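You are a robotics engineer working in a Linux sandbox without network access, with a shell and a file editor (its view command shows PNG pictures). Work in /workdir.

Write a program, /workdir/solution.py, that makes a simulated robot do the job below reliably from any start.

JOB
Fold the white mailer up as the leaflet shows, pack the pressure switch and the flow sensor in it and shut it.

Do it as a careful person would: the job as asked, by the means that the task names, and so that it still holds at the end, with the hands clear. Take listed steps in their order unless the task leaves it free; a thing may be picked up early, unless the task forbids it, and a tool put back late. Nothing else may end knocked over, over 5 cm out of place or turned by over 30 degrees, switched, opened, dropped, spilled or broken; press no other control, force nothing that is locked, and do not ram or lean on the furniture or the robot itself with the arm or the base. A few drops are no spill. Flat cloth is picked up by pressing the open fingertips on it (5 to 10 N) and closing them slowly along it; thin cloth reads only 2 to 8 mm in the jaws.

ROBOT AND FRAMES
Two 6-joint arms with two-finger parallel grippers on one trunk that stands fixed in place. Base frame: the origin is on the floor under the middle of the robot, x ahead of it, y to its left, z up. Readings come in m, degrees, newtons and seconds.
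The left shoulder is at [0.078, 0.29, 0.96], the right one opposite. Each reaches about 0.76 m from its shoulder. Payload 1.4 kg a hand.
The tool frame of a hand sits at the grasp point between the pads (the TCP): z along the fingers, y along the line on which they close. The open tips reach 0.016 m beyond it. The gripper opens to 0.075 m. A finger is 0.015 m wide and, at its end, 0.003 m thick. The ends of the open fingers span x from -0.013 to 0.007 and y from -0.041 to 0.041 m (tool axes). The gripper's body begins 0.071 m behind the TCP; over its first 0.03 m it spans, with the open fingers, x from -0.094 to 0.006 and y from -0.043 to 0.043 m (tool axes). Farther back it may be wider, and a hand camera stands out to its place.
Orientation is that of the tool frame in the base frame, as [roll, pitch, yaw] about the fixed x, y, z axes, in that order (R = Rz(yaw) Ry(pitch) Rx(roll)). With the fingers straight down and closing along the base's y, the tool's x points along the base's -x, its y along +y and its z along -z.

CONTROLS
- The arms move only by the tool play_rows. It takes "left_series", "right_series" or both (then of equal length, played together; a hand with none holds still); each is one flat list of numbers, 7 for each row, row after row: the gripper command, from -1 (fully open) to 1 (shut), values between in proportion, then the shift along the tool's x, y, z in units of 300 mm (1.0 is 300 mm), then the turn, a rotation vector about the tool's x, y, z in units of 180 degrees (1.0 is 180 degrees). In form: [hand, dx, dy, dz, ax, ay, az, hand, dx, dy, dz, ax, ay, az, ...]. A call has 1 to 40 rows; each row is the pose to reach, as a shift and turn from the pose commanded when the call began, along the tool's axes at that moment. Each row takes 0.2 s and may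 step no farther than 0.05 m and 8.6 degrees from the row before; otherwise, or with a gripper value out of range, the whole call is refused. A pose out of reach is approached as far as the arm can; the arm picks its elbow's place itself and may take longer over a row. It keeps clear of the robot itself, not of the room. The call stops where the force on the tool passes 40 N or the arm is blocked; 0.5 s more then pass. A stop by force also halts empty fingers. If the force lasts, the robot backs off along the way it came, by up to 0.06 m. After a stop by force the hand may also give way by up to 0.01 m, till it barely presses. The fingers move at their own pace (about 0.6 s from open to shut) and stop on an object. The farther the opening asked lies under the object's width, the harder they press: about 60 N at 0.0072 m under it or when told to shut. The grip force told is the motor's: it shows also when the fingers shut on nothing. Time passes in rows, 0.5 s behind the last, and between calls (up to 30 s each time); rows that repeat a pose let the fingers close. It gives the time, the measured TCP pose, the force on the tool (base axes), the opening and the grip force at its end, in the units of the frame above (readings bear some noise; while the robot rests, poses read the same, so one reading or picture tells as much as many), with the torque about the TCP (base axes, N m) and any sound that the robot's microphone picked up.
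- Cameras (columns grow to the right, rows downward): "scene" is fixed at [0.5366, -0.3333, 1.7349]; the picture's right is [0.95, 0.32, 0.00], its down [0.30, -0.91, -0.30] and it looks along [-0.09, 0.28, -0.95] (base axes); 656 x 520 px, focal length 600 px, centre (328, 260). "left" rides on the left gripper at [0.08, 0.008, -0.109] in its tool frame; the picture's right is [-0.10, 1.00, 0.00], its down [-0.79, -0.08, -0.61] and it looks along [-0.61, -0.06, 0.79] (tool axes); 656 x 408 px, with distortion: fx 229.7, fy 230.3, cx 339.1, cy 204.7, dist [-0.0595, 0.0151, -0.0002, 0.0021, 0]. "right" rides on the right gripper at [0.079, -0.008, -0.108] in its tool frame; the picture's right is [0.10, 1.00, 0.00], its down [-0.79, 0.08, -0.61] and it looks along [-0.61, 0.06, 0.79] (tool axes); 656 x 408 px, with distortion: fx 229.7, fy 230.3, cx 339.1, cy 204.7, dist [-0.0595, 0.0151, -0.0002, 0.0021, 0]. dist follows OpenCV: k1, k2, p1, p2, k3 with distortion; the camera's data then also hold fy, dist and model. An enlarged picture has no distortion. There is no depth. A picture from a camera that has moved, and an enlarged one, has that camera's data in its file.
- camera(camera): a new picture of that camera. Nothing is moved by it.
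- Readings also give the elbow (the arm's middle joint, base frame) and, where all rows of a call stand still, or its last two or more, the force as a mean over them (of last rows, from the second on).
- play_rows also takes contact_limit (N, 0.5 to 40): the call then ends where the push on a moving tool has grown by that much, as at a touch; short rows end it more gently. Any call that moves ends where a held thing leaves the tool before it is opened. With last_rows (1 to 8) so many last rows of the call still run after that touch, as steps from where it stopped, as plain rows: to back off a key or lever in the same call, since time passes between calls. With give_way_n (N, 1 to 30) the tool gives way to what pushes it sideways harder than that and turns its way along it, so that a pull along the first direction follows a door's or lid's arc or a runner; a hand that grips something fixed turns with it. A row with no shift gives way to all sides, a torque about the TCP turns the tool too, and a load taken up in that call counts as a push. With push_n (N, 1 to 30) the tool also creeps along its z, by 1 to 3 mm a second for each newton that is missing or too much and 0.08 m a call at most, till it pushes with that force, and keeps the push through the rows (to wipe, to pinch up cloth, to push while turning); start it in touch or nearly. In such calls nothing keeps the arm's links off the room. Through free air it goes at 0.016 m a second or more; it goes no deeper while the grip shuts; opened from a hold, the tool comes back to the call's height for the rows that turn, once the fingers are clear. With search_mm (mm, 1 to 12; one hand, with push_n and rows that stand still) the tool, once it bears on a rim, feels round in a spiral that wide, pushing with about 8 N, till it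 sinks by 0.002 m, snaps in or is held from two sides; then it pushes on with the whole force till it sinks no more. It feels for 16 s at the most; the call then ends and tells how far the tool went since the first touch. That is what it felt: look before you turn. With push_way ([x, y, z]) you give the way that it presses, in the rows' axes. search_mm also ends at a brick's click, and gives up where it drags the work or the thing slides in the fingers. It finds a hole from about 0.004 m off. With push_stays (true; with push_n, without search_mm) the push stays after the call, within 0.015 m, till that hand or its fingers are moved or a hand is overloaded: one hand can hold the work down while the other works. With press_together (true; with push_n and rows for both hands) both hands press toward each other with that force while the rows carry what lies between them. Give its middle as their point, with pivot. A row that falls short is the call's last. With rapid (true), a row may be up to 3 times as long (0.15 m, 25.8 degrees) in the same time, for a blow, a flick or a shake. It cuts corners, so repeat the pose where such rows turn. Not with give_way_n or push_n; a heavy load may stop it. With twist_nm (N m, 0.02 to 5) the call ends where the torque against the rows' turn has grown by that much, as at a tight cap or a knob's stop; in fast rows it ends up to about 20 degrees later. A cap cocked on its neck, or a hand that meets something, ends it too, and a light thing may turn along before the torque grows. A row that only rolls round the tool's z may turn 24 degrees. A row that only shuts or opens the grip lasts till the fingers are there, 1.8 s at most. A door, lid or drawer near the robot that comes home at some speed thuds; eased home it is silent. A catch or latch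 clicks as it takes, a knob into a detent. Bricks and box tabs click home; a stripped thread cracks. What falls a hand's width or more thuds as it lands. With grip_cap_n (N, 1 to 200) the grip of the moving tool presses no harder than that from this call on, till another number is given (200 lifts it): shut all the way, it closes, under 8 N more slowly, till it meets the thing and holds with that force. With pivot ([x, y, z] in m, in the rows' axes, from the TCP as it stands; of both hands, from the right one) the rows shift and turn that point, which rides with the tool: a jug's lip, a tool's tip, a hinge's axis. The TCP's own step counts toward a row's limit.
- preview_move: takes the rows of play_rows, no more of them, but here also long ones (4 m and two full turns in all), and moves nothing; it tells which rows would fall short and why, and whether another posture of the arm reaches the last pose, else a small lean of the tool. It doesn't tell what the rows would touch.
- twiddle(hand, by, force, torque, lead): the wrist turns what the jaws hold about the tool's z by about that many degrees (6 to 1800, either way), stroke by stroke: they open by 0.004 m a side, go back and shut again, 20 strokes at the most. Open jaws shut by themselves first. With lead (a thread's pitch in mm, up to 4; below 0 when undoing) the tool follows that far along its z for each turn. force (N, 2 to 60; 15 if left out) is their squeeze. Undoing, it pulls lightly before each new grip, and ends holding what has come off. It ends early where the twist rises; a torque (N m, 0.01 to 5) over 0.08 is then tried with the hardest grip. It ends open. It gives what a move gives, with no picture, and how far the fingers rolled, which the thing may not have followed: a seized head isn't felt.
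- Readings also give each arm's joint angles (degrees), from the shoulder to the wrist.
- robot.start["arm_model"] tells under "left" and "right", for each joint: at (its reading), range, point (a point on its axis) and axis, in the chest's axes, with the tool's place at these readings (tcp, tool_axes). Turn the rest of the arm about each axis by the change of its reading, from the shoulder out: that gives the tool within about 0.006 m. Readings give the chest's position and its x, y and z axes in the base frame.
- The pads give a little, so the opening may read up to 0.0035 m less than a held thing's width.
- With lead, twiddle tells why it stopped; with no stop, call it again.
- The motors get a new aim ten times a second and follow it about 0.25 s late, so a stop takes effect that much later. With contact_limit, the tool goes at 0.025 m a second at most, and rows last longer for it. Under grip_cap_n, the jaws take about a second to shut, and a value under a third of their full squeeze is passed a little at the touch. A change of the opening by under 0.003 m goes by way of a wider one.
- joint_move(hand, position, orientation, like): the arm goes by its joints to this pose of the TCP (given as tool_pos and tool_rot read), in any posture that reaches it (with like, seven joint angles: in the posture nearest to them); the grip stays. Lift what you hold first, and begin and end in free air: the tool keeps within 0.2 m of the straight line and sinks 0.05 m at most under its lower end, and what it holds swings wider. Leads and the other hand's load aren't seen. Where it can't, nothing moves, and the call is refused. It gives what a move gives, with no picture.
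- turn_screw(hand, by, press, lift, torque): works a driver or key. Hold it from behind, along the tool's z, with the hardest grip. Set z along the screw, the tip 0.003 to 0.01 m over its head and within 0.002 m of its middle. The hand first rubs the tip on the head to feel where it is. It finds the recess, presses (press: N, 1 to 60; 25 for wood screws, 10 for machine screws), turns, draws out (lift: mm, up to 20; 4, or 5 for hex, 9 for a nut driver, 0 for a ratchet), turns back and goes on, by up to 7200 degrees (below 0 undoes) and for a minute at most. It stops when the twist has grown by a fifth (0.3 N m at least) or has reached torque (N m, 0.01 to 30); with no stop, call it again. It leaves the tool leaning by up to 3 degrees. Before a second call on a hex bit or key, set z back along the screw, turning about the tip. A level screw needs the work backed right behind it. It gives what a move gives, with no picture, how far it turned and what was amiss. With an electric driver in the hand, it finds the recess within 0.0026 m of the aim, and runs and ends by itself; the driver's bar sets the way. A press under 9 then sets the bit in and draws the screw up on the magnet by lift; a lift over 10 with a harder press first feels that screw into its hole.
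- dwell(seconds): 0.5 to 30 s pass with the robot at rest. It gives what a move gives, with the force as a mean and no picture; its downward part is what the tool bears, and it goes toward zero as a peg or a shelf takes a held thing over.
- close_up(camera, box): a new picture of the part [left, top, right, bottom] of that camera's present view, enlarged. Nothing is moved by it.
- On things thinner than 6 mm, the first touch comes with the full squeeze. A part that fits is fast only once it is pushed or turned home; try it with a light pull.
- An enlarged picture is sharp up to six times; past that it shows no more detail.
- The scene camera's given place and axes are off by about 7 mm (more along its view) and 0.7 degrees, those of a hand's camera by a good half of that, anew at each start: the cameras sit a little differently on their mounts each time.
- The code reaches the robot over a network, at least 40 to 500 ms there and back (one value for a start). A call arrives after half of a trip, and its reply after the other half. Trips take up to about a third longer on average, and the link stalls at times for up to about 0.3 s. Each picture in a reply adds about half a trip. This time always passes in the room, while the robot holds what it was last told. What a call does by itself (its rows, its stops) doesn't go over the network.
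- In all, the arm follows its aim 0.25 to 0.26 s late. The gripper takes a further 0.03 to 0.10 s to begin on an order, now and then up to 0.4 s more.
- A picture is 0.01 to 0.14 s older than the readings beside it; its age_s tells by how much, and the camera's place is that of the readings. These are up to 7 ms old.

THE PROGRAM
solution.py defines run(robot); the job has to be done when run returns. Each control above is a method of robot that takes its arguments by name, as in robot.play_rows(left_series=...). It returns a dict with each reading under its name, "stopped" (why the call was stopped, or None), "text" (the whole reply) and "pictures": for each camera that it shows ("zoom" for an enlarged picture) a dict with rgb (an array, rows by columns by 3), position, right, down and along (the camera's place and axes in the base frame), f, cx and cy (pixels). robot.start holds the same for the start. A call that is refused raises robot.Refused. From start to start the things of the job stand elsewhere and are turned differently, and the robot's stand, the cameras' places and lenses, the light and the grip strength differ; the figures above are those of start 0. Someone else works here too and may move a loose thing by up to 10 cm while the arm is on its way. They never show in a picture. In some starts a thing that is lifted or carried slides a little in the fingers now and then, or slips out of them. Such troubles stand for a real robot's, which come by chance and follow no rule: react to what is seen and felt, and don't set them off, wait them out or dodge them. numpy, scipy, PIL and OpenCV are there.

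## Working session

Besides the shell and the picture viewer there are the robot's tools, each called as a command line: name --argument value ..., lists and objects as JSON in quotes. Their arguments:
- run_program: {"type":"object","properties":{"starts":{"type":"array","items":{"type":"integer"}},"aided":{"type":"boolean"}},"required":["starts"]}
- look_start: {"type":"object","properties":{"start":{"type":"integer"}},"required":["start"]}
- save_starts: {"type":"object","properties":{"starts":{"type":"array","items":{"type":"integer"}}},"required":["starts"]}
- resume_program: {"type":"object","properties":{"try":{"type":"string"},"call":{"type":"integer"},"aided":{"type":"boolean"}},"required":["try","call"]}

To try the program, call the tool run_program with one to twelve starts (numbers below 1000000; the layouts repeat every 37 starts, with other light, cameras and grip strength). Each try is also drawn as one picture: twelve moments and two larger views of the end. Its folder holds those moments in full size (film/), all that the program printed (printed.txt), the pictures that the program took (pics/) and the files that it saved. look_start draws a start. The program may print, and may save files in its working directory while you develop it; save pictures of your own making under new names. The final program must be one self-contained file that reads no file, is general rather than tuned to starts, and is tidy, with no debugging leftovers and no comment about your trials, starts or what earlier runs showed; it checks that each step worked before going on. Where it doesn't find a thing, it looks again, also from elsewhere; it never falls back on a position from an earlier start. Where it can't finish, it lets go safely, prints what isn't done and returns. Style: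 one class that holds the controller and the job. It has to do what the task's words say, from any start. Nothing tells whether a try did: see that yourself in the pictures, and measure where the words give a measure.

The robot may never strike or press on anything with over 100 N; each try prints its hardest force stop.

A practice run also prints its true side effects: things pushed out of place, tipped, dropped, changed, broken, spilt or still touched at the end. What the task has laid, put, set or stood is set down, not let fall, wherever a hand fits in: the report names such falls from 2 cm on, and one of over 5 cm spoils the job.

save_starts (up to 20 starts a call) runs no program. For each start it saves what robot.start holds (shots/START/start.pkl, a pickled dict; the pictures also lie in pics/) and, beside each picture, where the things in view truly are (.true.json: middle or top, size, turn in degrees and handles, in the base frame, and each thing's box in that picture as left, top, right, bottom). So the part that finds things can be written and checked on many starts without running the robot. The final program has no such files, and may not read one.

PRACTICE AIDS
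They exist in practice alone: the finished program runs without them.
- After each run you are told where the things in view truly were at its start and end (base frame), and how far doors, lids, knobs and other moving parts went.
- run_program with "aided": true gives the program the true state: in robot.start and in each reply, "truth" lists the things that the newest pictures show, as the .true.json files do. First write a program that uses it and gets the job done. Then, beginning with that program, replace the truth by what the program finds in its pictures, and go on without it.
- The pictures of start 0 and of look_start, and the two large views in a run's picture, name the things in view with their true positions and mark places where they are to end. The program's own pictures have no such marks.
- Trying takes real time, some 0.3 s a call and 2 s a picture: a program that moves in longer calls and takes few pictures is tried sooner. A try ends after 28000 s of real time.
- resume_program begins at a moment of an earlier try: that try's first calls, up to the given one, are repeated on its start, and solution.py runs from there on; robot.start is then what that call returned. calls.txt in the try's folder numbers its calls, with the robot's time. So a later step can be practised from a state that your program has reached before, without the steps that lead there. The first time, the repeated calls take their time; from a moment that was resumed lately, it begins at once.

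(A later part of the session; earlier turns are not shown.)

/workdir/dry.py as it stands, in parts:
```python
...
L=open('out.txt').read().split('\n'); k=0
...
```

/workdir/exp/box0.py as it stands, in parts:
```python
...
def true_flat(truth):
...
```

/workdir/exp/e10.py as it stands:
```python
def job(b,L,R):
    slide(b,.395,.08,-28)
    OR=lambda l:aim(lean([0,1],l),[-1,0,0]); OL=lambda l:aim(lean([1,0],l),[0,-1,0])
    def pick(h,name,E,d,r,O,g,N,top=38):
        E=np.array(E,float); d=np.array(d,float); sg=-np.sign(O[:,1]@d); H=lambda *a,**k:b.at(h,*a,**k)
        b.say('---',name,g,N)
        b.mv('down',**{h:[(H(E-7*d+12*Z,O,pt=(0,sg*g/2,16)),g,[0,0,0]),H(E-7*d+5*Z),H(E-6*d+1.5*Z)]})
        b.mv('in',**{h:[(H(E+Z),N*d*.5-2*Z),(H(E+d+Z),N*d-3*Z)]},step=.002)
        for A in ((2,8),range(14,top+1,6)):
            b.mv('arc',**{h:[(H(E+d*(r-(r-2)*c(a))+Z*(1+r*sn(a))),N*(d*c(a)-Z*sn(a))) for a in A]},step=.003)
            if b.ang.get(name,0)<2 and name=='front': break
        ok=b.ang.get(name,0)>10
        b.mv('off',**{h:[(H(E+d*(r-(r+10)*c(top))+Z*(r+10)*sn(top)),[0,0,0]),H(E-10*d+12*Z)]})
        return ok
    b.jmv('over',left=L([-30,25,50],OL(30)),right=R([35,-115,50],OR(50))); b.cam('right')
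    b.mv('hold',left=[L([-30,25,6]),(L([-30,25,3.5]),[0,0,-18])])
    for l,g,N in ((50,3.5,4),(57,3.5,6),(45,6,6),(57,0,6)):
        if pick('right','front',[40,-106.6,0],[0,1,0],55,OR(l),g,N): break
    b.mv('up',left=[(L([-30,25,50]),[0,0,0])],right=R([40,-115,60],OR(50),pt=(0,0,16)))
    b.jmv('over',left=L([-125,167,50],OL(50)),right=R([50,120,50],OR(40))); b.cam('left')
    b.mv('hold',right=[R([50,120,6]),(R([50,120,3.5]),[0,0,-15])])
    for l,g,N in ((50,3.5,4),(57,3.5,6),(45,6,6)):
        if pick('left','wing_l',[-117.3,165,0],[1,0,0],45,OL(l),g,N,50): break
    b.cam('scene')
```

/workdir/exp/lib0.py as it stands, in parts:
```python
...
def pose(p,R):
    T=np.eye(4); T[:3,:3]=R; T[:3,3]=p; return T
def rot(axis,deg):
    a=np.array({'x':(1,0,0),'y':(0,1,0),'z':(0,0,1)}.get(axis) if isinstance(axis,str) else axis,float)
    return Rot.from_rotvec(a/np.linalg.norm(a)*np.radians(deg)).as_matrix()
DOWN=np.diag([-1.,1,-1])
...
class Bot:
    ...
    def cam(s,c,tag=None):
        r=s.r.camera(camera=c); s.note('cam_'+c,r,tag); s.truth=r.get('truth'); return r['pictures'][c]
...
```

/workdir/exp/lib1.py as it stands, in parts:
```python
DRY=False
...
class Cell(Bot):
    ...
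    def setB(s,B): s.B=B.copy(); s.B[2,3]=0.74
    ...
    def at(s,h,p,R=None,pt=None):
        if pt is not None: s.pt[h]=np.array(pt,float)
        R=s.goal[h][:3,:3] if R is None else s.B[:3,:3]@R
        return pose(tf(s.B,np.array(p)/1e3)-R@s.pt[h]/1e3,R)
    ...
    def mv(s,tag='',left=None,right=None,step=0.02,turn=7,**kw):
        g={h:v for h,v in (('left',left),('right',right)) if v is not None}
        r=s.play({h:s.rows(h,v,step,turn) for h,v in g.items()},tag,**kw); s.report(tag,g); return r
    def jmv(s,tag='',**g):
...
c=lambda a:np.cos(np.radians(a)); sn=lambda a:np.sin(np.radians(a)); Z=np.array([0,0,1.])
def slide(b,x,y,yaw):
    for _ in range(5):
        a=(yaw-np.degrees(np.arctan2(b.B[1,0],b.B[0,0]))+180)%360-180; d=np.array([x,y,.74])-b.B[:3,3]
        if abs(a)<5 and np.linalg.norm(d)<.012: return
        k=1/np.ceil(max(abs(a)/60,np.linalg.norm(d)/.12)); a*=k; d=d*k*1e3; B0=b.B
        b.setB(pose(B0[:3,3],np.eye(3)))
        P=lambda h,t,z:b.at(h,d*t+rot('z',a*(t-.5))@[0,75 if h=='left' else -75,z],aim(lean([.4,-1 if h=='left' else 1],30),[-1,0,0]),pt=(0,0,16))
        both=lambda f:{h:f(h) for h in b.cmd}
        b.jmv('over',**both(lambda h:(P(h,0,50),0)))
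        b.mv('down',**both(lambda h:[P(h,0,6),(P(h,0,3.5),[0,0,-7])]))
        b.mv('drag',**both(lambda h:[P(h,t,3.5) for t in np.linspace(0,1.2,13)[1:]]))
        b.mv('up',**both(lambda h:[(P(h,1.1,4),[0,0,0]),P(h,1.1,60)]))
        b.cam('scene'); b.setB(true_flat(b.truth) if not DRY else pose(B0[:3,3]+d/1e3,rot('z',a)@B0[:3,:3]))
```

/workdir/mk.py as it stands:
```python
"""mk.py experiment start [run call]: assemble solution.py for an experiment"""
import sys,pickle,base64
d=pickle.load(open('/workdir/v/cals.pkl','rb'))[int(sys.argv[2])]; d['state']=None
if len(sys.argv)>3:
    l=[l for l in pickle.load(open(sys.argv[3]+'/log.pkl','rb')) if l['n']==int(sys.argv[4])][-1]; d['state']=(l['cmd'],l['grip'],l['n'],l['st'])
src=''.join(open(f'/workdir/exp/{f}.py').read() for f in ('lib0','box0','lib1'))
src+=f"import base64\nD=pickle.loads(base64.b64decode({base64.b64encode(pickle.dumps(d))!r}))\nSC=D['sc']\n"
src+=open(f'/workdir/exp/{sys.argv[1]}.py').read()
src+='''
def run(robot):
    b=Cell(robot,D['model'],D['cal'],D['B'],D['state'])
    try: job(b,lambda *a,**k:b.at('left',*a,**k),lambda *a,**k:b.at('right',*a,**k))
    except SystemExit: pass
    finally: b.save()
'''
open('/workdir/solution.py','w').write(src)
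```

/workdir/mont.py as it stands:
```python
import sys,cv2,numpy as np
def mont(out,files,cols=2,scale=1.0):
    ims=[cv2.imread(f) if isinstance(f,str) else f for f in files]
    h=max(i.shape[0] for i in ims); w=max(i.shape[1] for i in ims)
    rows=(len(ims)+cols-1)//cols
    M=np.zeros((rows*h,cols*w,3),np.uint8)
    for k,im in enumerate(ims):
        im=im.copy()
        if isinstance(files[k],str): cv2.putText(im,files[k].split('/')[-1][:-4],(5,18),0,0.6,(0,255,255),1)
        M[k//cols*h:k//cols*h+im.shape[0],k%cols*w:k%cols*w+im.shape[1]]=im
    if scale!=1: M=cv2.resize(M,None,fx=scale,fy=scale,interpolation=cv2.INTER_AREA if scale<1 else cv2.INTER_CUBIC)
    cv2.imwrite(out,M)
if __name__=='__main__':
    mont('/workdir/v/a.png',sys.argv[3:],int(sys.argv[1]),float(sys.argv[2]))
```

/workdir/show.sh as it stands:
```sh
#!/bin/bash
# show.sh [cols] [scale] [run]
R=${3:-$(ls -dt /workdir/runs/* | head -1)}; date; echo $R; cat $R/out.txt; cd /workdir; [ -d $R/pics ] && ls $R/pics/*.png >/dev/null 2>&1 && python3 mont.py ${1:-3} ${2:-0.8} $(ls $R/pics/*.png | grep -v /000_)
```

run_program --starts '[14]' --aided true

```text
start 14: the program ran to its end; ended at 7 s after 3 calls; force stops 1, the hardest at 40 N; side effects: mailer is still touched; picture: runs/023_start14/film.png
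truly, at the start (base frame, m): white mailer middle [0.365, 0.002, 0.741], turned -73.0 degrees; pressure switch middle [0.685, -0.111, 0.754], turned -123.0 degrees; white mailer inside top [0.369, 0.003, 0.743], turned -73.0 degrees; flow sensor middle [0.755, -0.166, 0.754], turned -133.0 degrees; white mailer left front ear middle [0.26, 0.076, 0.741], turned to -0.0 degrees (shut 90.0, open 0.0); white mailer left outer wall middle [0.332, 0.108, 0.741], turned to -0.0 degrees (shut 90.0, open 0.0); white mailer left wall top middle [0.323, 0.137, 0.741], turned to -0.0 degrees (shut 90.0, open 0.0); white mailer left inner wall middle [0.314, 0.166, 0.741], turned to -0.0 degrees (shut 90.0, open 0.0); white mailer front wall middle [0.29, -0.022, 0.741], turned to 0.0 degrees (shut 90.0, open 0.0); white mailer left back ear middle [0.408, 0.123, 0.741], turned to 0.0 degrees (shut 90.0, open 0.0); white mailer back wall middle [0.441, 0.025, 0.741], turned to -0.0 degrees (shut 90.0, open 0.0); white mailer right front ear middle [0.322, -0.119, 0.741], turned to -0.0 degrees (shut 90.0, open 0.0); white mailer left lid wing middle [0.487, 0.136, 0.741], turned to 0.0 degrees (shut 90.0, open 0.0); white mailer right outer wall middle [0.398, -0.104, 0.741], turned to -0.0 degrees (shut 90.0, open 0.0); white mailer lid middle [0.514, 0.048, 0.741], turned to -0.0 degrees (shut 90.0, open 0.0); white mailer right back ear middle [0.47, -0.073, 0.741], turned to 0.0 degrees (shut 90.0, open 0.0)
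truly, at the end (base frame, m): white mailer middle [0.375, 0.048, 0.742], turned -60.0 degrees; pressure switch middle [0.685, -0.111, 0.754], turned -123.0 degrees; white mailer inside top [0.379, 0.05, 0.743], turned -60.0 degrees; flow sensor middle [0.755, -0.166, 0.754], turned -133.0 degrees; white mailer left back ear middle [0.392, 0.175, 0.742], turned to 0.3 degrees (shut 90.0, open 0.0); white mailer right front ear middle [0.359, -0.079, 0.742], turned to 0.2 degrees (shut 90.0, open 0.0); white mailer left outer wall middle [0.321, 0.145, 0.742], turned to 0.5 degrees (shut 90.0, open 0.0); white mailer right outer wall middle [0.43, -0.048, 0.742], turned to 0.1 degrees (shut 90.0, open 0.0); white mailer front wall middle [0.307, 0.009, 0.742], turned to 0.4 degrees (shut 90.0, open 0.0); white mailer back wall middle [0.444, 0.087, 0.742], turned to 0.0 degrees (shut 90.0, open 0.0); white mailer left wall top middle [0.305, 0.171, 0.742], turned to -0.1 degrees (shut 90.0, open 0.0); white mailer right wall top middle [0.446, -0.075, 0.742], turned to -0.0 degrees (shut 90.0, open 0.0); white mailer left inner wall middle [0.29, 0.197, 0.742], turned to -0.1 degrees (shut 90.0, open 0.0); white mailer left lid wing middle [0.466, 0.206, 0.742], turned to 0.1 degrees (shut 90.0, open 0.0); white mailer right inner wall middle [0.46, -0.101, 0.742], turned to -0.0 degrees (shut 90.0, open 0.0); white mailer left front ear middle [0.257, 0.099, 0.742], turned to 0.6 degrees (shut 90.0, open 0.0)
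truly, parts that move: white mailer left front ear turns from 90 (shut) to 0 (open) degrees: -0 at the start, -0 to 0.6 on the way, 0.6 at the end; white mailer left outer wall turns from 90 (shut) to 0 (open) degrees: -0 at the start, -0 to 0.5 on the way, 0.5 at the end; white mailer left wall top turns from 90 (shut) to 0 (open) degrees: -0 at the start, -0.1 to -0 on the way, -0.1 at the end; white mailer left inner wall turns from 90 (shut) to 0 (open) degrees: -0 at the start, -0.1 to -0 on the way, -0.1 at the end; white mailer front wall turns from 90 (shut) to 0 (open) degrees: 0 at the start, 0 to 0.4 on the way, 0.4 at the end; white mailer left back ear turns from 90 (shut) to 0 (open) degrees: 0 at the start, 0 to 0.3 on the way, 0.3 at the end; white mailer back wall turns from 90 (shut) to 0 (open) degrees: -0 at the start, -0 to -0 on the way, 0 at the end; white mailer right front ear turns from 90 (shut) to 0 (open) degrees: -0 at the start, -0 to 0.2 on the way, 0.2 at the end
STOPPED 3 stopped in row 9 (right hand): the force on the tool passed its limit at 40 N (the readings are from after the stop); the commanded pose is now the measured one
```

```bash
cd /workdir && ./show.sh 2 1 | grep -v " down:"
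```

```text
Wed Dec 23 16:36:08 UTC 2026
/workdir/runs/023_start14
1 over: L c[28 69 50] t[29. 69.4 50.6] F[-0.4 -0.8 -0.6] o0 R c[-28 -69 50] t[-29.1 -69.8 48.5] F[-0.3 -1.8 3.6] o0 box[0 0 1] -73 0 |
3 drag: L c[-3 158 3] t[16.5 125.9 7.4] F[0. 0. 0.] o0 R c[75 30 3] t[2.1 -25.8 4.4] F[0. 0. 0.] o0 box[10 46 2] -60 0 | STOPTraceback (most recent call last):
  File "/workdir/mont.py", line 14, in <module>
    mont('/workdir/v/a.png',sys.argv[3:],int(sys.argv[1]),float(sys.argv[2]))
    ~~~~^^^^^^^^^^^^^^^^^^^^^^^^^^^^^^^^^^^^^^^^^^^^^^^^^^^^^^^^^^^^^^^^^^^^^
  File "/workdir/mont.py", line 4, in mont
    h=max(i.shape[0] for i in ims); w=max(i.shape[1] for i in ims)
ValueError: max() iterable argument is empty
```

```bash
cd /workdir && sed -i "s/aim(lean(\[.4,-1 if h=='left' else 1\],30)/aim(lean([.15,-1 if h=='left' else 1],57)/; s/(P(h,0,3.5),\[0,0,-7\])/(P(h,0,3.5),[0,0,-3.5])/; s/0,1.2,13/0,1.1,12/; s/P(h,1.1,/P(h,1.05,/g" exp/lib1.py; python3 mk.py e10 14; python3 dry.py 14 | head -5; cat > show.sh <<'E'
#!/bin/bash
R=${3:-$(ls -dt /workdir/runs/* | head -1)}; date; echo $R; cat $R/out.txt; cd /workdir; P=$(ls $R/pics/*.png 2>/dev/null| grep -v /000_); [ -n "$P" ] && python3 mont.py ${1:-3} ${2:-0.8} $P; true
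E
```

```text
26 over {'ljoint': (2, '3')}
29 down {'ljoint': (2, '3')}
30 in {'ljoint': (4, '3')}
31 arc {'ljoint': (4, '3')}
32 arc {'ljoint': (4, '3')}
```

run_program --starts '[14]' --aided true

```text
start 14: the program ran to its end; ended at 43 s after 29 calls; force stops 0; side effects: mailer is still touched; picture: runs/024_start14/film.png
truly, at the start (base frame, m): white mailer middle [0.365, 0.002, 0.741], turned -73.0 degrees; pressure switch middle [0.685, -0.111, 0.754], turned -123.0 degrees; white mailer inside top [0.369, 0.003, 0.743], turned -73.0 degrees; flow sensor middle [0.755, -0.166, 0.754], turned -133.0 degrees; white mailer left front ear middle [0.26, 0.076, 0.741], turned to -0.0 degrees (shut 90.0, open 0.0); white mailer left outer wall middle [0.332, 0.108, 0.741], turned to -0.0 degrees (shut 90.0, open 0.0); white mailer left wall top middle [0.323, 0.137, 0.741], turned to -0.0 degrees (shut 90.0, open 0.0); white mailer left inner wall middle [0.314, 0.166, 0.741], turned to -0.0 degrees (shut 90.0, open 0.0); white mailer front wall middle [0.29, -0.022, 0.741], turned to 0.0 degrees (shut 90.0, open 0.0); white mailer left back ear middle [0.408, 0.123, 0.741], turned to 0.0 degrees (shut 90.0, open 0.0); white mailer back wall middle [0.441, 0.025, 0.741], turned to -0.0 degrees (shut 90.0, open 0.0); white mailer right front ear middle [0.322, -0.119, 0.741], turned to -0.0 degrees (shut 90.0, open 0.0); white mailer left lid wing middle [0.487, 0.136, 0.741], turned to 0.0 degrees (shut 90.0, open 0.0); white mailer right outer wall middle [0.398, -0.104, 0.741], turned to -0.0 degrees (shut 90.0, open 0.0); white mailer lid middle [0.514, 0.048, 0.741], turned to -0.0 degrees (shut 90.0, open 0.0); white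 mailer right back ear middle [0.47, -0.073, 0.741], turned to 0.0 degrees (shut 90.0, open 0.0)
truly, at the end (base frame, m): white mailer middle [0.384, 0.045, 0.741], turned -56.0 degrees; pressure switch middle [0.685, -0.111, 0.754], turned -123.0 degrees; white mailer inside top [0.388, 0.047, 0.743], turned -56.0 degrees; flow sensor middle [0.755, -0.166, 0.754], turned -133.0 degrees; white mailer back wall middle [0.45, 0.089, 0.741], turned to 0.0 degrees (shut 90.0, open 0.0); white mailer left outer wall middle [0.322, 0.136, 0.742], turned to 0.2 degrees (shut 90.0, open 0.0); white mailer front wall middle [0.319, 0.0, 0.742], turned to 0.1 degrees (shut 90.0, open 0.0); white mailer left back ear middle [0.391, 0.173, 0.742], turned to 0.0 degrees (shut 90.0, open 0.0); white mailer right front ear middle [0.378, -0.083, 0.742], turned to 0.0 degrees (shut 90.0, open 0.0); white mailer left wall top middle [0.304, 0.162, 0.742], turned to 0.1 degrees (shut 90.0, open 0.0); white mailer left front ear middle [0.262, 0.085, 0.742], turned to 0.0 degrees (shut 90.0, open 0.0); white mailer left inner wall middle [0.287, 0.187, 0.742], turned to 0.1 degrees (shut 90.0, open 0.0); white mailer lid middle [0.513, 0.133, 0.742], turned to -0.0 degrees (shut 90.0, open 0.0); white mailer left lid wing middle [0.462, 0.209, 0.742], turned to 0.0 degrees (shut 90.0, open 0.0); white mailer right back ear middle [0.506, 0.004, 0.742], turned to 0.0 degrees (shut 90.0, open 0.0); white mailer right outer wall middle [0.447, -0.047, 0.742], turned to 0.0 degrees (shut 90.0, open 0.0)
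truly, parts that move: white mailer left front ear turns from 90 (shut) to 0 (open) degrees: -0 at the start, -0 to -0 on the way, 0 at the end; white mailer left outer wall turns from 90 (shut) to 0 (open) degrees: -0 at the start, -0 to 0.2 on the way, 0.2 at the end; white mailer left wall top turns from 90 (shut) to 0 (open) degrees: -0 at the start, -0 to 0.1 on the way, 0.1 at the end; white mailer left inner wall turns from 90 (shut) to 0 (open) degrees: -0 at the start, -0 to 0.1 on the way, 0.1 at the end; white mailer front wall turns from 90 (shut) to 0 (open) degrees: 0 at the start, 0 to 0.1 on the way, 0.1 at the end; white mailer left back ear turns from 90 (shut) to 0 (open) degrees: 0 at the start, 0 to 0.1 on the way, 0 at the end; white mailer back wall turns from 90 (shut) to 0 (open) degrees: -0 at the start, -0 to -0 on the way, 0 at the end; white mailer right front ear turns from 90 (shut) to 0 (open) degrees: -0 at the start, -0 to -0 on the way, 0 at the end
```

```bash
cd /workdir && ./show.sh 2 1 | grep -v " down:"
```

```text
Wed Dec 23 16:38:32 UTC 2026
/workdir/runs/024_start14
1 over: L c[28 69 50] t[29.7 69.7 50.6] F[0.3 -2.4 -0.2] o0 R c[-28 -69 50] t[-27.8 -70.3 49.2] F[0.6 2.5 0.3] o0 box[0 0 1] -73 0 |
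3 drag: L c[-1 153 3] t[-1.1 150.9 5.5] F[-0.9 3.8 -2.8] o0 R c[67 19 3] t[63.3 17.7 3.4] F[0.8 3.1 -5.1] o0 box[8 17 2] -66 0 |
4 up: L c[0 150 60] t[-0.1 149.8 60.8] F[-0.6 1.2 -0.2] o0 R c[63 14 60] t[62.3 14.3 58.1] F[0.2 -2.6 1.1] o0 |
6 over: L c[25 71 50] t[23.2 70.7 51.6] F[-0.3 -1.2 -1.2] o0 R c[-25 -71 50] t[-25.5 -70.5 47.8] F[-0.2 -5.5 3.6] o0 box[0 0 2] -66 0 |
8 drag: L c[-5 136 3] t[-4.7 134.2 5.6] F[-0.9 2.7 -3.5] o0 R c[53 -2 3] t[49.6 -2.3 3.5] F[0.8 0.6 -4.2] o0 box[4 9 1] -63 0 |
9 up: L c[-4 134 60] t[-5.2 133.3 60.5] F[-0.3 1.4 -0. ] o0 R c[50 -6 60] t[48.5 -5.6 59.4] F[0.1 -1.9 0.2] o0 box[4 9 2] -63 0 |
11 over: L c[23 71 50] t[20.9 70.5 51.4] F[0.1 0.5 -0.2] o0 R c[-23 -71 50] t[-23.7 -71.7 48. ] F[0. -2.6 2.4] o0 box[0 0 2] -63 0 |
13 drag: L c[-7 128 3] t[-6.1 125.9 5.2] F[-0.4 2.6 -3.6] o0 R c[47 -12 3] t[43.3 -13.1 3.2] F[1.1 1.9 -4.9] o0 box[4 7 1] -60 0 |
14 up: L c[-6 126 60] t[-6.7 125.5 61.1] F[-0.3 -0.2 -1. ] o0 R c[44 -16 60] t[42.3 -15.7 59.8] F[0.1 -0.6 -0.7] o0 box[4 7 2] -60 0 |
16 over: L c[21 72 50] t[19.3 71.8 51.6] F[0. -1.1 -1.1] o0 R c[-21 -72 50] t[-21.4 -73.4 48.4] F[-0.2 1.1 0.2] o0 box[0 0 2] -60 0 |
18 drag: L c[-9 120 3] t[-7.8 117.9 5.3] F[-1.1 4.4 -2.7] o0 R c[40 -22 3] t[37. -21.4 3.3] F[0.8 -0.2 -3.3] o0 box[2 4 1] -58 0 |
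19 up: L c[-8 119 60] t[-7.5 117.2 61.2] F[-1.2 2.8 0.3] o0 R c[37 -24 60] t[36. -24. 59.8] F[0.1 -1.5 0.2] o0 box[2 4 2] -58 0 |
21 over: L c[19 72 50] t[17.8 72.5 52.9] F[0.1 -3.2 -2.6] o0 R c[-19 -72 50] t[-19.7 -74. 49. ] F[-0.2 2.5 -1.1] o0 box[0 -1 2] -58 0 |
23 drag: L c[-10 116 3] t[-8.7 114.7 5.6] F[-0.9 1. -4.5] o0 R c[36 -27 3] t[33.2 -27.5 3.3] F[1. 1.7 -4.4] o0 box[1 5 1] -56 0 |
24 up: L c[-9 114 60] t[-8.4 114. 60.6] F[-0.5 0.9 -0.3] o0 R c[34 -29 60] t[32.4 -28.9 59. ] F[0.2 -2.5 0.6] o0 box[1 5 2] -56 0 |
26 over: L c[-30 25 50] t[-30.2 24.2 49. ] F[-1.7 1. 2.3] o0 R c[35 -115 50] t[34.2 -117.2 46.6] F[1.9 -5. 4.8] o0 box[0 0 2] -56 0 |
28 hold: L c[-30 25 3] t[-34.7 22.6 1.7] F[2.1 -0.1 -20.3] o0 box[0 0 1] -56 0 |
--- front 3.5 4
```

```bash
cd /workdir && python3 - <<'E'
s=open('exp/lib1.py').read()
s=s[:s.index('def slide')]+'''def slide(b,x,y,yaw,h='left'):
    b.jmv('park',right='P')
    for _ in range(4):
        a=(yaw-np.degrees(np.arctan2(b.B[1,0],b.B[0,0]))+180)%360-180; d=(np.array([x,y,.74])-b.B[:3,3])*1e3
        if abs(a)<5 and np.linalg.norm(d)<12: return
        B0=b.B; b.setB(pose(B0[:3,3],np.eye(3)))
        P=lambda t,w,z:b.at(h,d*t+[0,0,z],rot('z',-30+a*(w-.5))@DOWN,pt=(0,0,16))
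        b.jmv('over',**{h:(P(0,0,50),75)})
        b.mv('down',**{h:[P(0,0,6),(P(0,0,3.5),[0,0,-8])]})
        b.mv('drag',**{h:[P(t,0,3.5) for t in np.linspace(0,1.05,9)[1:]]})
        b.mv('turn',**{h:[P(1.05,t,3.5) for t in np.linspace(0,1.05,9)[1:]]})
        b.mv('up',**{h:[(P(1,1,4),[0,0,0]),P(1,1,60)]})
        b.cam('scene'); b.setB(true_flat(b.truth) if not DRY else pose(B0[:3,3]+d/1e3,rot('z',a)@B0[:3,:3]))
    raise SystemExit
'''
open('exp/lib1.py','w').write(s)
s=open('exp/e10.py').read()
s=s.replace("left=L([-30,25,50],OL(30))","left=(L([-30,25,50],OL(30)),0)").replace("right=R([35,-115,50],OR(50)))","right=(R([35,-115,50],OR(50)),0))")
open('exp/e10.py','w').write(s)
E
python3 mk.py e10 14; python3 dry.py 14 | head -3
```

```text
2 over {'ljoint': (7, '4')}
28 over {'ljoint': (2, '3')}
31 down {'ljoint': (2, '3')}
```

run_program --starts '[14]' --aided true

```text
start 14: the program ran to its end; ended at 40 s after 25 calls; force stops 0; side effects: none; picture: runs/025_start14/film.png
truly, at the start (base frame, m): white mailer middle [0.365, 0.002, 0.741], turned -73.0 degrees; pressure switch middle [0.685, -0.111, 0.754], turned -123.0 degrees; white mailer inside top [0.369, 0.003, 0.743], turned -73.0 degrees; flow sensor middle [0.755, -0.166, 0.754], turned -133.0 degrees; white mailer left front ear middle [0.26, 0.076, 0.741], turned to -0.0 degrees (shut 90.0, open 0.0); white mailer left outer wall middle [0.332, 0.108, 0.741], turned to -0.0 degrees (shut 90.0, open 0.0); white mailer left wall top middle [0.323, 0.137, 0.741], turned to -0.0 degrees (shut 90.0, open 0.0); white mailer left inner wall middle [0.314, 0.166, 0.741], turned to -0.0 degrees (shut 90.0, open 0.0); white mailer front wall middle [0.29, -0.022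, 0.741], turned to 0.0 degrees (shut 90.0, open 0.0); white mailer left back ear middle [0.408, 0.123, 0.741], turned to 0.0 degrees (shut 90.0, open 0.0); white mailer back wall middle [0.441, 0.025, 0.741], turned to -0.0 degrees (shut 90.0, open 0.0); white mailer right front ear middle [0.322, -0.119, 0.741], turned to -0.0 degrees (shut 90.0, open 0.0); white mailer left lid wing middle [0.487, 0.136, 0.741], turned to 0.0 degrees (shut 90.0, open 0.0); white mailer right outer wall middle [0.398, -0.104, 0.741], turned to -0.0 degrees (shut 90.0, open 0.0); white mailer lid middle [0.514, 0.048, 0.741], turned to -0.0 degrees (shut 90.0, open 0.0); white mailer right back ear middle [0.47, -0.073, 0.741], turned to 0.0 degrees (shut 90.0, open 0.0)
truly, at the end (base frame, m): white mailer middle [0.381, 0.086, 0.742], turned -74.0 degrees; pressure switch middle [0.685, -0.111, 0.754], turned -123.0 degrees; white mailer inside top [0.385, 0.087, 0.743], turned -74.0 degrees; flow sensor middle [0.755, -0.166, 0.754], turned -133.0 degrees; white mailer back wall middle [0.457, 0.108, 0.742], turned to 0.0 degrees (shut 90.0, open 0.0); white mailer front wall middle [0.305, 0.064, 0.742], turned to 0.0 degrees (shut 90.0, open 0.0); white mailer right outer wall middle [0.411, -0.021, 0.742], turned to 0.1 degrees (shut 90.0, open 0.0); white mailer right back ear middle [0.484, 0.009, 0.742], turned to 0.0 degrees (shut 90.0, open 0.0); white mailer left outer wall middle [0.35, 0.192, 0.742], turned to 0.0 degrees (shut 90.0, open 0.0); white mailer left back ear middle [0.427, 0.206, 0.742], turned to 0.1 degrees (shut 90.0, open 0.0); white mailer right front ear middle [0.334, -0.034, 0.742], turned to 0.0 degrees (shut 90.0, open 0.0); white mailer right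 wall top middle [0.42, -0.051, 0.742], turned to 0.0 degrees (shut 90.0, open 0.0); white mailer left front ear middle [0.278, 0.163, 0.742], turned to 0.0 degrees (shut 90.0, open 0.0); white mailer lid middle [0.531, 0.129, 0.742], turned to -0.0 degrees (shut 90.0, open 0.0); white mailer left wall top middle [0.342, 0.222, 0.742], turned to -0.0 degrees (shut 90.0, open 0.0); white mailer right inner wall middle [0.428, -0.079, 0.742], turned to 0.0 degrees (shut 90.0, open 0.0)
truly, parts that move: white mailer left front ear turns from 90 (shut) to 0 (open) degrees: -0 at the start, -0 to -0 on the way, 0 at the end; white mailer left outer wall turns from 90 (shut) to 0 (open) degrees: -0 at the start, -0 to 0.2 on the way, 0 at the end; white mailer left wall top turns from 90 (shut) to 0 (open) degrees: -0 at the start, -0 to -0 on the way, -0 at the end; white mailer left inner wall turns from 90 (shut) to 0 (open) degrees: -0 at the start, -0 to -0 on the way, -0 at the end; white mailer front wall turns from 90 (shut) to 0 (open) degrees: 0 at the start, 0 to 0 on the way, 0 at the end; white mailer left back ear turns from 90 (shut) to 0 (open) degrees: 0 at the start, 0 to 0.1 on the way, 0.1 at the end; white mailer back wall turns from 90 (shut) to 0 (open) degrees: -0 at the start, -0 to 0.1 on the way, 0 at the end; white mailer right front ear turns from 90 (shut) to 0 (open) degrees: -0 at the start, -0 to -0 on the way, 0 at the end
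```

```bash
cd /workdir && ./show.sh 2 1 | grep -v " down:"
```

```text
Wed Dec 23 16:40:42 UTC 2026
/workdir/runs/025_start14
1 park: R c[328 -230 187] t[328.3 -230.2 187.8] F[0.1 0.3 -2. ] o75 box[0 0 1] -73 0 |
2 over: L c[0 0 50] t[0.7 2.7 52.4] F[-0.7 0. -2.6] o75 |
4 drag: L c[31 82 3] t[34.5 69.7 4. ] F[0.2 2.9 -10.2] o74 box[29 64 1] -76 0 |
5 turn: L c[31 82 3] t[55.5 71.2 4.9] F[-4.5 1. -10.4] o75 box[26 74 1] -75 0 |
6 up: L c[30 78 60] t[29.9 80.1 58. ] F[-0. -0.4 3.1] o75 box[19 77 2] -75 0 |
8 over: L c[0 0 50] t[0.2 1.5 50.1] F[0.1 -0.3 0. ] o75 box[0 0 2] -75 0 |
10 drag: L c[11 1 3] t[4.7 3.2 4.2] F[1.2 -0.2 -8.6] o75 box[2 1 1] -75 0 |
11 turn: L c[11 1 3] t[29.1 -5.4 4.3] F[-3.4 0.1 -10.1] o75 box[2 1 1] -74 0 |
12 up: L c[11 1 60] t[11.5 1.9 57.9] F[0. -0.4 3.1] o75 box[-1 4 1] -74 0 |
14 over: L c[0 0 50] t[-0.4 1.1 49.9] F[0.1 -0.4 0.2] o75 box[0 0 1] -74 0 |
16 drag: L c[13 -3 3] t[2.9 1.1 3.9] F[1.5 -0.6 -7.5] o75 |
17 turn: L c[13 -3 3] t[27.7 -9.1 4.3] F[-3.1 0.4 -9.7] o75 |
18 up: L c[12 -3 60] t[12.7 -1.6 57.6] F[-0. -0.3 3.7] o75 box[-1 1 1] -74 0 |
20 over: L c[0 0 50] t[-0.2 0.5 50.3] F[0. -0.4 -0.6] o75 box[0 0 1] -74 0 |
22 drag: L c[14 -5 3] t[3.6 0.8 4.2] F[1.7 -1.1 -8. ] o75 |
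23 turn: L c[14 -5 3] t[28.2 -9.5 3.9] F[-2.9 -0.1 -9.4] o75 box[1 0 1] -74 0 |
24 up: L c[13 -4 60] t[13.6 -3.1 57.5] F[0.2 -0.2 3.8] o75 box[-1 2 2] -74 0 |
```

```bash
cd /workdir && ls && ls exp runs | head -80 && cat exp/lib0.py && cat exp/box0.py
```

```text
ana.py
cal1.py
cal2.py
cal3.py
cal4.py
cal5.py
clr.py
dry.py
exp
g1.py
geo0.py
lay.py
mk.py
mont.py
pics
reach.py
rect.py
runs
shots
show.sh
solution.py
st1.py
start0
v
exp:
box0.py
e1.py
e10.py
e2.py
e3.py
e4.py
e5.py
e6.py
e7.py
e8.py
e9.py
lib0.py
lib1.py
vis0.py

runs:
003_start34
004_start28
005_start14
005_start26
006_start28
007_start14
008_start14
009_start14
010_start14
011_start14
012_start14
013_start14
014_start14
015_start14
016_start14
017_start14
018_start14
019_start14
020_start14
021_start14
022_start14
023_start14
024_start14
025_start14
import numpy as np, pickle, time, cv2
from scipy.spatial.transform import Rotation as Rot
def pose(p,R):
    T=np.eye(4); T[:3,:3]=R; T[:3,3]=p; return T
def rot(axis,deg):
    a=np.array({'x':(1,0,0),'y':(0,1,0),'z':(0,0,1)}.get(axis) if isinstance(axis,str) else axis,float)
    return Rot.from_rotvec(a/np.linalg.norm(a)*np.radians(deg)).as_matrix()
DOWN=np.diag([-1.,1,-1])
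inv=np.linalg.inv
def rv(R): return Rot.from_matrix(R).as_rotvec()
def blend(A,B,s):
    return pose(A[:3,3]*(1-s)+B[:3,3]*s, A[:3,:3]@Rot.from_rotvec(rv(A[:3,:3].T@B[:3,:3])*s).as_matrix())
class Kin:
    def __init__(s,m,chest):
        k=[0,1,3,4,5,6]
        s.at=np.array(m['at'])[k]; s.range=np.array(m['range'])[k]
        s.pt=np.array(m['point'])[k]+chest; s.ax=np.array(m['axis'])[k]; s.ax/=np.linalg.norm(s.ax,axis=1)[:,None]
        s.T=pose(np.array(m['tcp'])+chest,Rot.from_matrix(np.array(m['tool_axes']).T).as_matrix())
    def chain(s,q):
        T=np.eye(4); pts=[]; axs=[]; Ts=[]
        Rs=Rot.from_rotvec(s.ax*np.radians(np.asarray(q)-s.at)[:,None]).as_matrix()
        for i in range(6):
            pts.append(T[:3,:3]@s.pt[i]+T[:3,3]); axs.append(T[:3,:3]@s.ax[i])
            T=T@pose(s.pt[i]-Rs[i]@s.pt[i],Rs[i]); Ts.append(T)
        s.links=Ts
        return T@s.T,np.array(pts),np.array(axs)
    def fk(s,q): return s.chain(q)[0]
    def ik(s,G,q):
        q=np.array(q,float)
        for _ in range(40):
            T,p,a=s.chain(q)
            e=np.r_[G[:3,3]-T[:3,3],0.2*rv(G[:3,:3]@T[:3,:3].T)]
            if np.linalg.norm(e)<1e-6: break
            J=np.vstack([np.cross(a,T[:3,3]-p).T,0.2*a.T])
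            d=np.degrees(np.linalg.solve(J.T@J+1e-5*np.eye(6),J.T@e))
            q=np.clip(q+d*min(1,25/np.abs(d).max()),s.range[:,0],s.range[:,1])
        return q,np.linalg.norm(e)
class Bot:
    def __init__(s,robot,cmd=None,grip=None):
        s.r=robot; s.last=robot.start; s.log=[]; s.n=0
        s.cmd=cmd or {h:s.meas(h) for h in ('left','right')}
        s.grip=grip or {h:0.075 for h in s.cmd}
        if 'arm_model' in robot.start:
            s.kin={h:Kin(robot.start['arm_model'][h],np.array([0,0,.96])) for h in s.cmd}
        s.log.append(dict(kind='start',n=0,reply={k:v for k,v in robot.start.items() if k!='pictures'}))
    def meas(s,h):
        return pose(s.last[h+'_tool_pos'],Rot.from_euler('xyz',s.last[h+'_tool_rot'],degrees=True).as_matrix())
    def q(s,h): return np.array(s.last[h+'_joint angles'])[[0,1,3,4,5,6]]
    def note(s,kind,r,tag=None):
        s.n+=1
        if 'left_tool_pos' in r: s.last=r
        s.log.append(dict(kind=kind,n=s.n,tag=tag,cmd={h:s.cmd[h].copy() for h in s.cmd},grip=dict(s.grip),reply={k:v for k,v in r.items() if k!='pictures'},last={k:v for k,v in s.last.items() if k not in('pictures','truth')}))
        if r.get('stopped'): print('STOPPED',s.n,r['stopped'])
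    def save(s): pickle.dump(s.log,open('log.pkl','wb'))
    def play(s,rows,tag=None,**kw):
        n=max(len(v) for v in rows.values())
        rows={h:v+[v[-1]]*(n-len(v)) for h,v in rows.items()}
        for i in range(0,n,40):
            a={}
            for h,v in rows.items():
                ser=[]
                for T,g in v[i:i+40]:
                    D=inv(s.cmd[h])@T
                    ser+=[float(np.clip(1-2*g/0.075,-1,1))]+list(D[:3,3]/0.3)+list(rv(D[:3,:3])/np.pi)
                a[h+'_series']=[float(x) for x in ser]
            r=s.r.play_rows(**a,**kw)
            for h,v in rows.items(): s.cmd[h],s.grip[h]=v[i:i+40][-1]
            s.note('rows',r,tag)
            if r['stopped']: break
        return r
    def path(s,h,goals,step=0.03,turn=8,grip=None):
        out=[]; A=s.cmd[h]; g=s.grip[h] if grip is None else grip
        for B in goals if isinstance(goals,list) else [goals]:
            if isinstance(B,tuple): B,g=B
            n=int(max(1,np.ceil(np.linalg.norm(B[:3,3]-A[:3,3])/step),np.ceil(np.degrees(np.linalg.norm(rv(A[:3,:3].T@B[:3,:3])))/turn)))
            out+=[(blend(A,B,(i+1)/n),g) for i in range(n)]; A=B
        return out
    def go(s,h,goals,step=0.03,turn=8,grip=None,**kw):
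        return s.play({h:s.path(h,goals,step,turn,grip)},**kw)
    def jump(s,h,T):
        r=s.r.joint_move(hand=h,position=[float(x) for x in T[:3,3]],orientation=[float(x) for x in Rot.from_matrix(T[:3,:3]).as_euler('xyz',degrees=True)])
        s.cmd[h]=T.copy(); s.note('joint',r); return r
    def cam(s,c,tag=None):
        r=s.r.camera(camera=c); s.note('cam_'+c,r,tag); s.truth=r.get('truth'); return r['pictures'][c]
    def zoom(s,c,box,tag=None):
        r=s.r.close_up(camera=c,box=[int(x) for x in box]); s.note('zoom_'+c,r,tag); s.truth=r.get('truth'); return r['pictures']['zoom']
def project(c,X):
    X=np.asarray(X)-c['position']; z=X@c['along']
    return np.stack([X@c['right']/z*c['f']+c['cx'],X@c['down']/z*c.get('fy',c['f'])+c['cy']],-1)
np.set_printoptions(precision=1,suppress=True,linewidth=200)
def jpath(b,h,q1,grip=None):
    K=b.kin[h]; q0,e=K.ik(b.cmd[h],b.q(h)); n=1
    while True:
        Ts=[K.fk(q0+(np.asarray(q1)-q0)*i/n) for i in range(n+1)]
        m=max(max(np.linalg.norm(A[:3,3]-B[:3,3])/0.045,np.degrees(np.linalg.norm(rv(A[:3,:3].T@B[:3,:3])))/8.3) for A,B in zip(Ts,Ts[1:]))
        if m<=1: break
        n=max(n+1,int(n*m))
    return [(T,b.grip[h] if grip is None else grip) for T in Ts[1:]]
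PARK={'left':[-25,-15,125,60,90,0],'right':[-25,-15,125,60,90,0]}
SEED=[30,30,100,50,90,0]
def _sym(h): return h+[(-u,v) for u,v in h[::-1] if u]
THICK=0.003
def _panels():
    P={}
    P['base']=(None,None,None,_sym([(83.3,-51.5),(83.3,51.5)]))
    P['front']=('base',(0,-51.5),(-1,0),_sym([(0,-95.6),(5.5,-97),(9.3,-101),(10.9,-106.6),(80,-106.6),(80,-51.5)]))
    P['back']=('base',(0,51.5),(1,0),_sym([(80,51.5),(80,106.6)]))
    P['lid']=('back',(0,106.6),(1,0),_sym([(72.1,106.6),(72.1,206.1)]))
    P['tuck']=('lid',(0,206.1),(1,0),_sym([(67,206.1),(67,235),(65.5,242.3),(61.3,248.5),(55,252.7),(48,254.2)]))
    ear=[(80,54.7),(123,54.7),(126.8,58.8),(126.8,88.6),(102,103.2),(80,104.8)]
    for n,s in (('r',1),('l',-1)):
        m=lambda pts:[(s*u,v) for u,v in pts][::s]
        P['fear_'+n]=('front',(s*80,0),(0,-s),m([(u,-v) for u,v in ear[::-1]]))
        P['bear_'+n]=('back',(s*80,0),(0,-s),m(ear))
        P['outer_'+n]=('base',(s*83.3,0),(0,-s),m([(83.3,-51.5),(88,-53.1),(138.4,-53.1),(138.4,53.1),(88,53.1),(83.3,51.5)]))
        P['top_'+n]=('outer_'+n,(s*138.4,0),(0,-s),m([(138.4,-49),(145.1,-48.7),(145.1,48.7),(138.4,49)]))
        P['inner_'+n]=('top_'+n,(s*145.1,0),(0,-s),m([(145.1,-48.7),(197.3,-45.8),(197.3,-9.8),(200.3,-7.8),(200.3,7.8),(197.3,9.8),(197.3,45.8),(145.1,48.7)]))
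        P['wing_'+n]=('lid',(s*72.1,0),(0,-s),m([(72.1,108.8),(79,110),(87,114),(95,120.5),(103,129.5),(110,139.5),(117.3,151.3),(117.3,183.3),(72.1,199)]))
    return {k:(p,None if h is None else np.r_[h,0]/1e3,None if a is None else np.r_[a,0.],np.c_[np.array(o),np.zeros(len(o))]/1e3) for k,(p,h,a,o) in P.items()}
PANELS=_panels()
TRUE={'front':'front wall','back':'back wall','lid':'lid','tuck':'tuck flap'}
for _n,_s in (('r','right'),('l','left')):
    TRUE.update({'fear_'+_n:_s+' front ear','bear_'+_n:_s+' back ear','outer_'+_n:_s+' outer wall','top_'+_n:_s+' wall top','inner_'+_n:_s+' inner wall','wing_'+_n:_s+' lid wing'})
def frames(B,ang):
    F={}
    for k,(p,h,a,o) in PANELS.items():
        if p is None: F[k]=B
        else:
            R=Rot.from_rotvec(a*np.radians(ang.get(k,0))).as_matrix(); F[k]=F[p]@pose(h-R@h,R)
    return F
def tf(T,X): return np.asarray(X)@T[:3,:3].T+T[:3,3]
def true_state(truth):
    th={t['name']:t for t in truth}
    ang={k:th['white mailer '+n]['now'] for k,n in TRUE.items() if 'white mailer '+n in th}
    m=th.get('white mailer')
    if m is None: return None,ang,th
    return pose(np.r_[m['centre'][:2],0.7415 if m['centre'][2]<0.7425 else m['centre'][2]],rot('z',m['yaw'])),ang,th
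def true_flat(truth):
    B,ang,th=true_state(truth)
    piv={'back':(0,51.5),'front':(0,-51.5),'lid':(0,106.6),'tuck':(0,206.1)}; cen={'back':(0,79.1),'front':(0,-78.6),'lid':(0,156.4),'tuck':(0,230)}
    for n,s in (('r',1),('l',-1)):
        for k,a,c in (('bear_',(80,79.8),(102.4,77.6)),('fear_',(80,-79.8),(102.4,-77.6)),('outer_',(83.3,0),(110.9,0)),('top_',(138.4,0),(141.7,0)),('inner_',(145.1,0),(172,0)),('wing_',(72.1,154.9),(92,157))):
            piv[k+n]=(s*a[0],a[1]); cen[k+n]=(s*c[0],c[1])
    A=[(0,0)]; X=[B[:2,3]]
    for k in ang:
        t=th['white mailer '+TRUE[k]]; A+=[piv[k],cen[k]]; X+=[t['pivot'][:2],t['centre'][:2]]
    A=np.array(A)/1e3@[1,1j]; X=np.array(X)@[1,1j]
    a=np.angle(np.sum((X-X.mean())*np.conj(A-A.mean()))); c=X.mean()-A.mean()*np.exp(1j*a)
    return pose([c.real,c.imag,0.7415],rot('z',np.degrees(a)))
```

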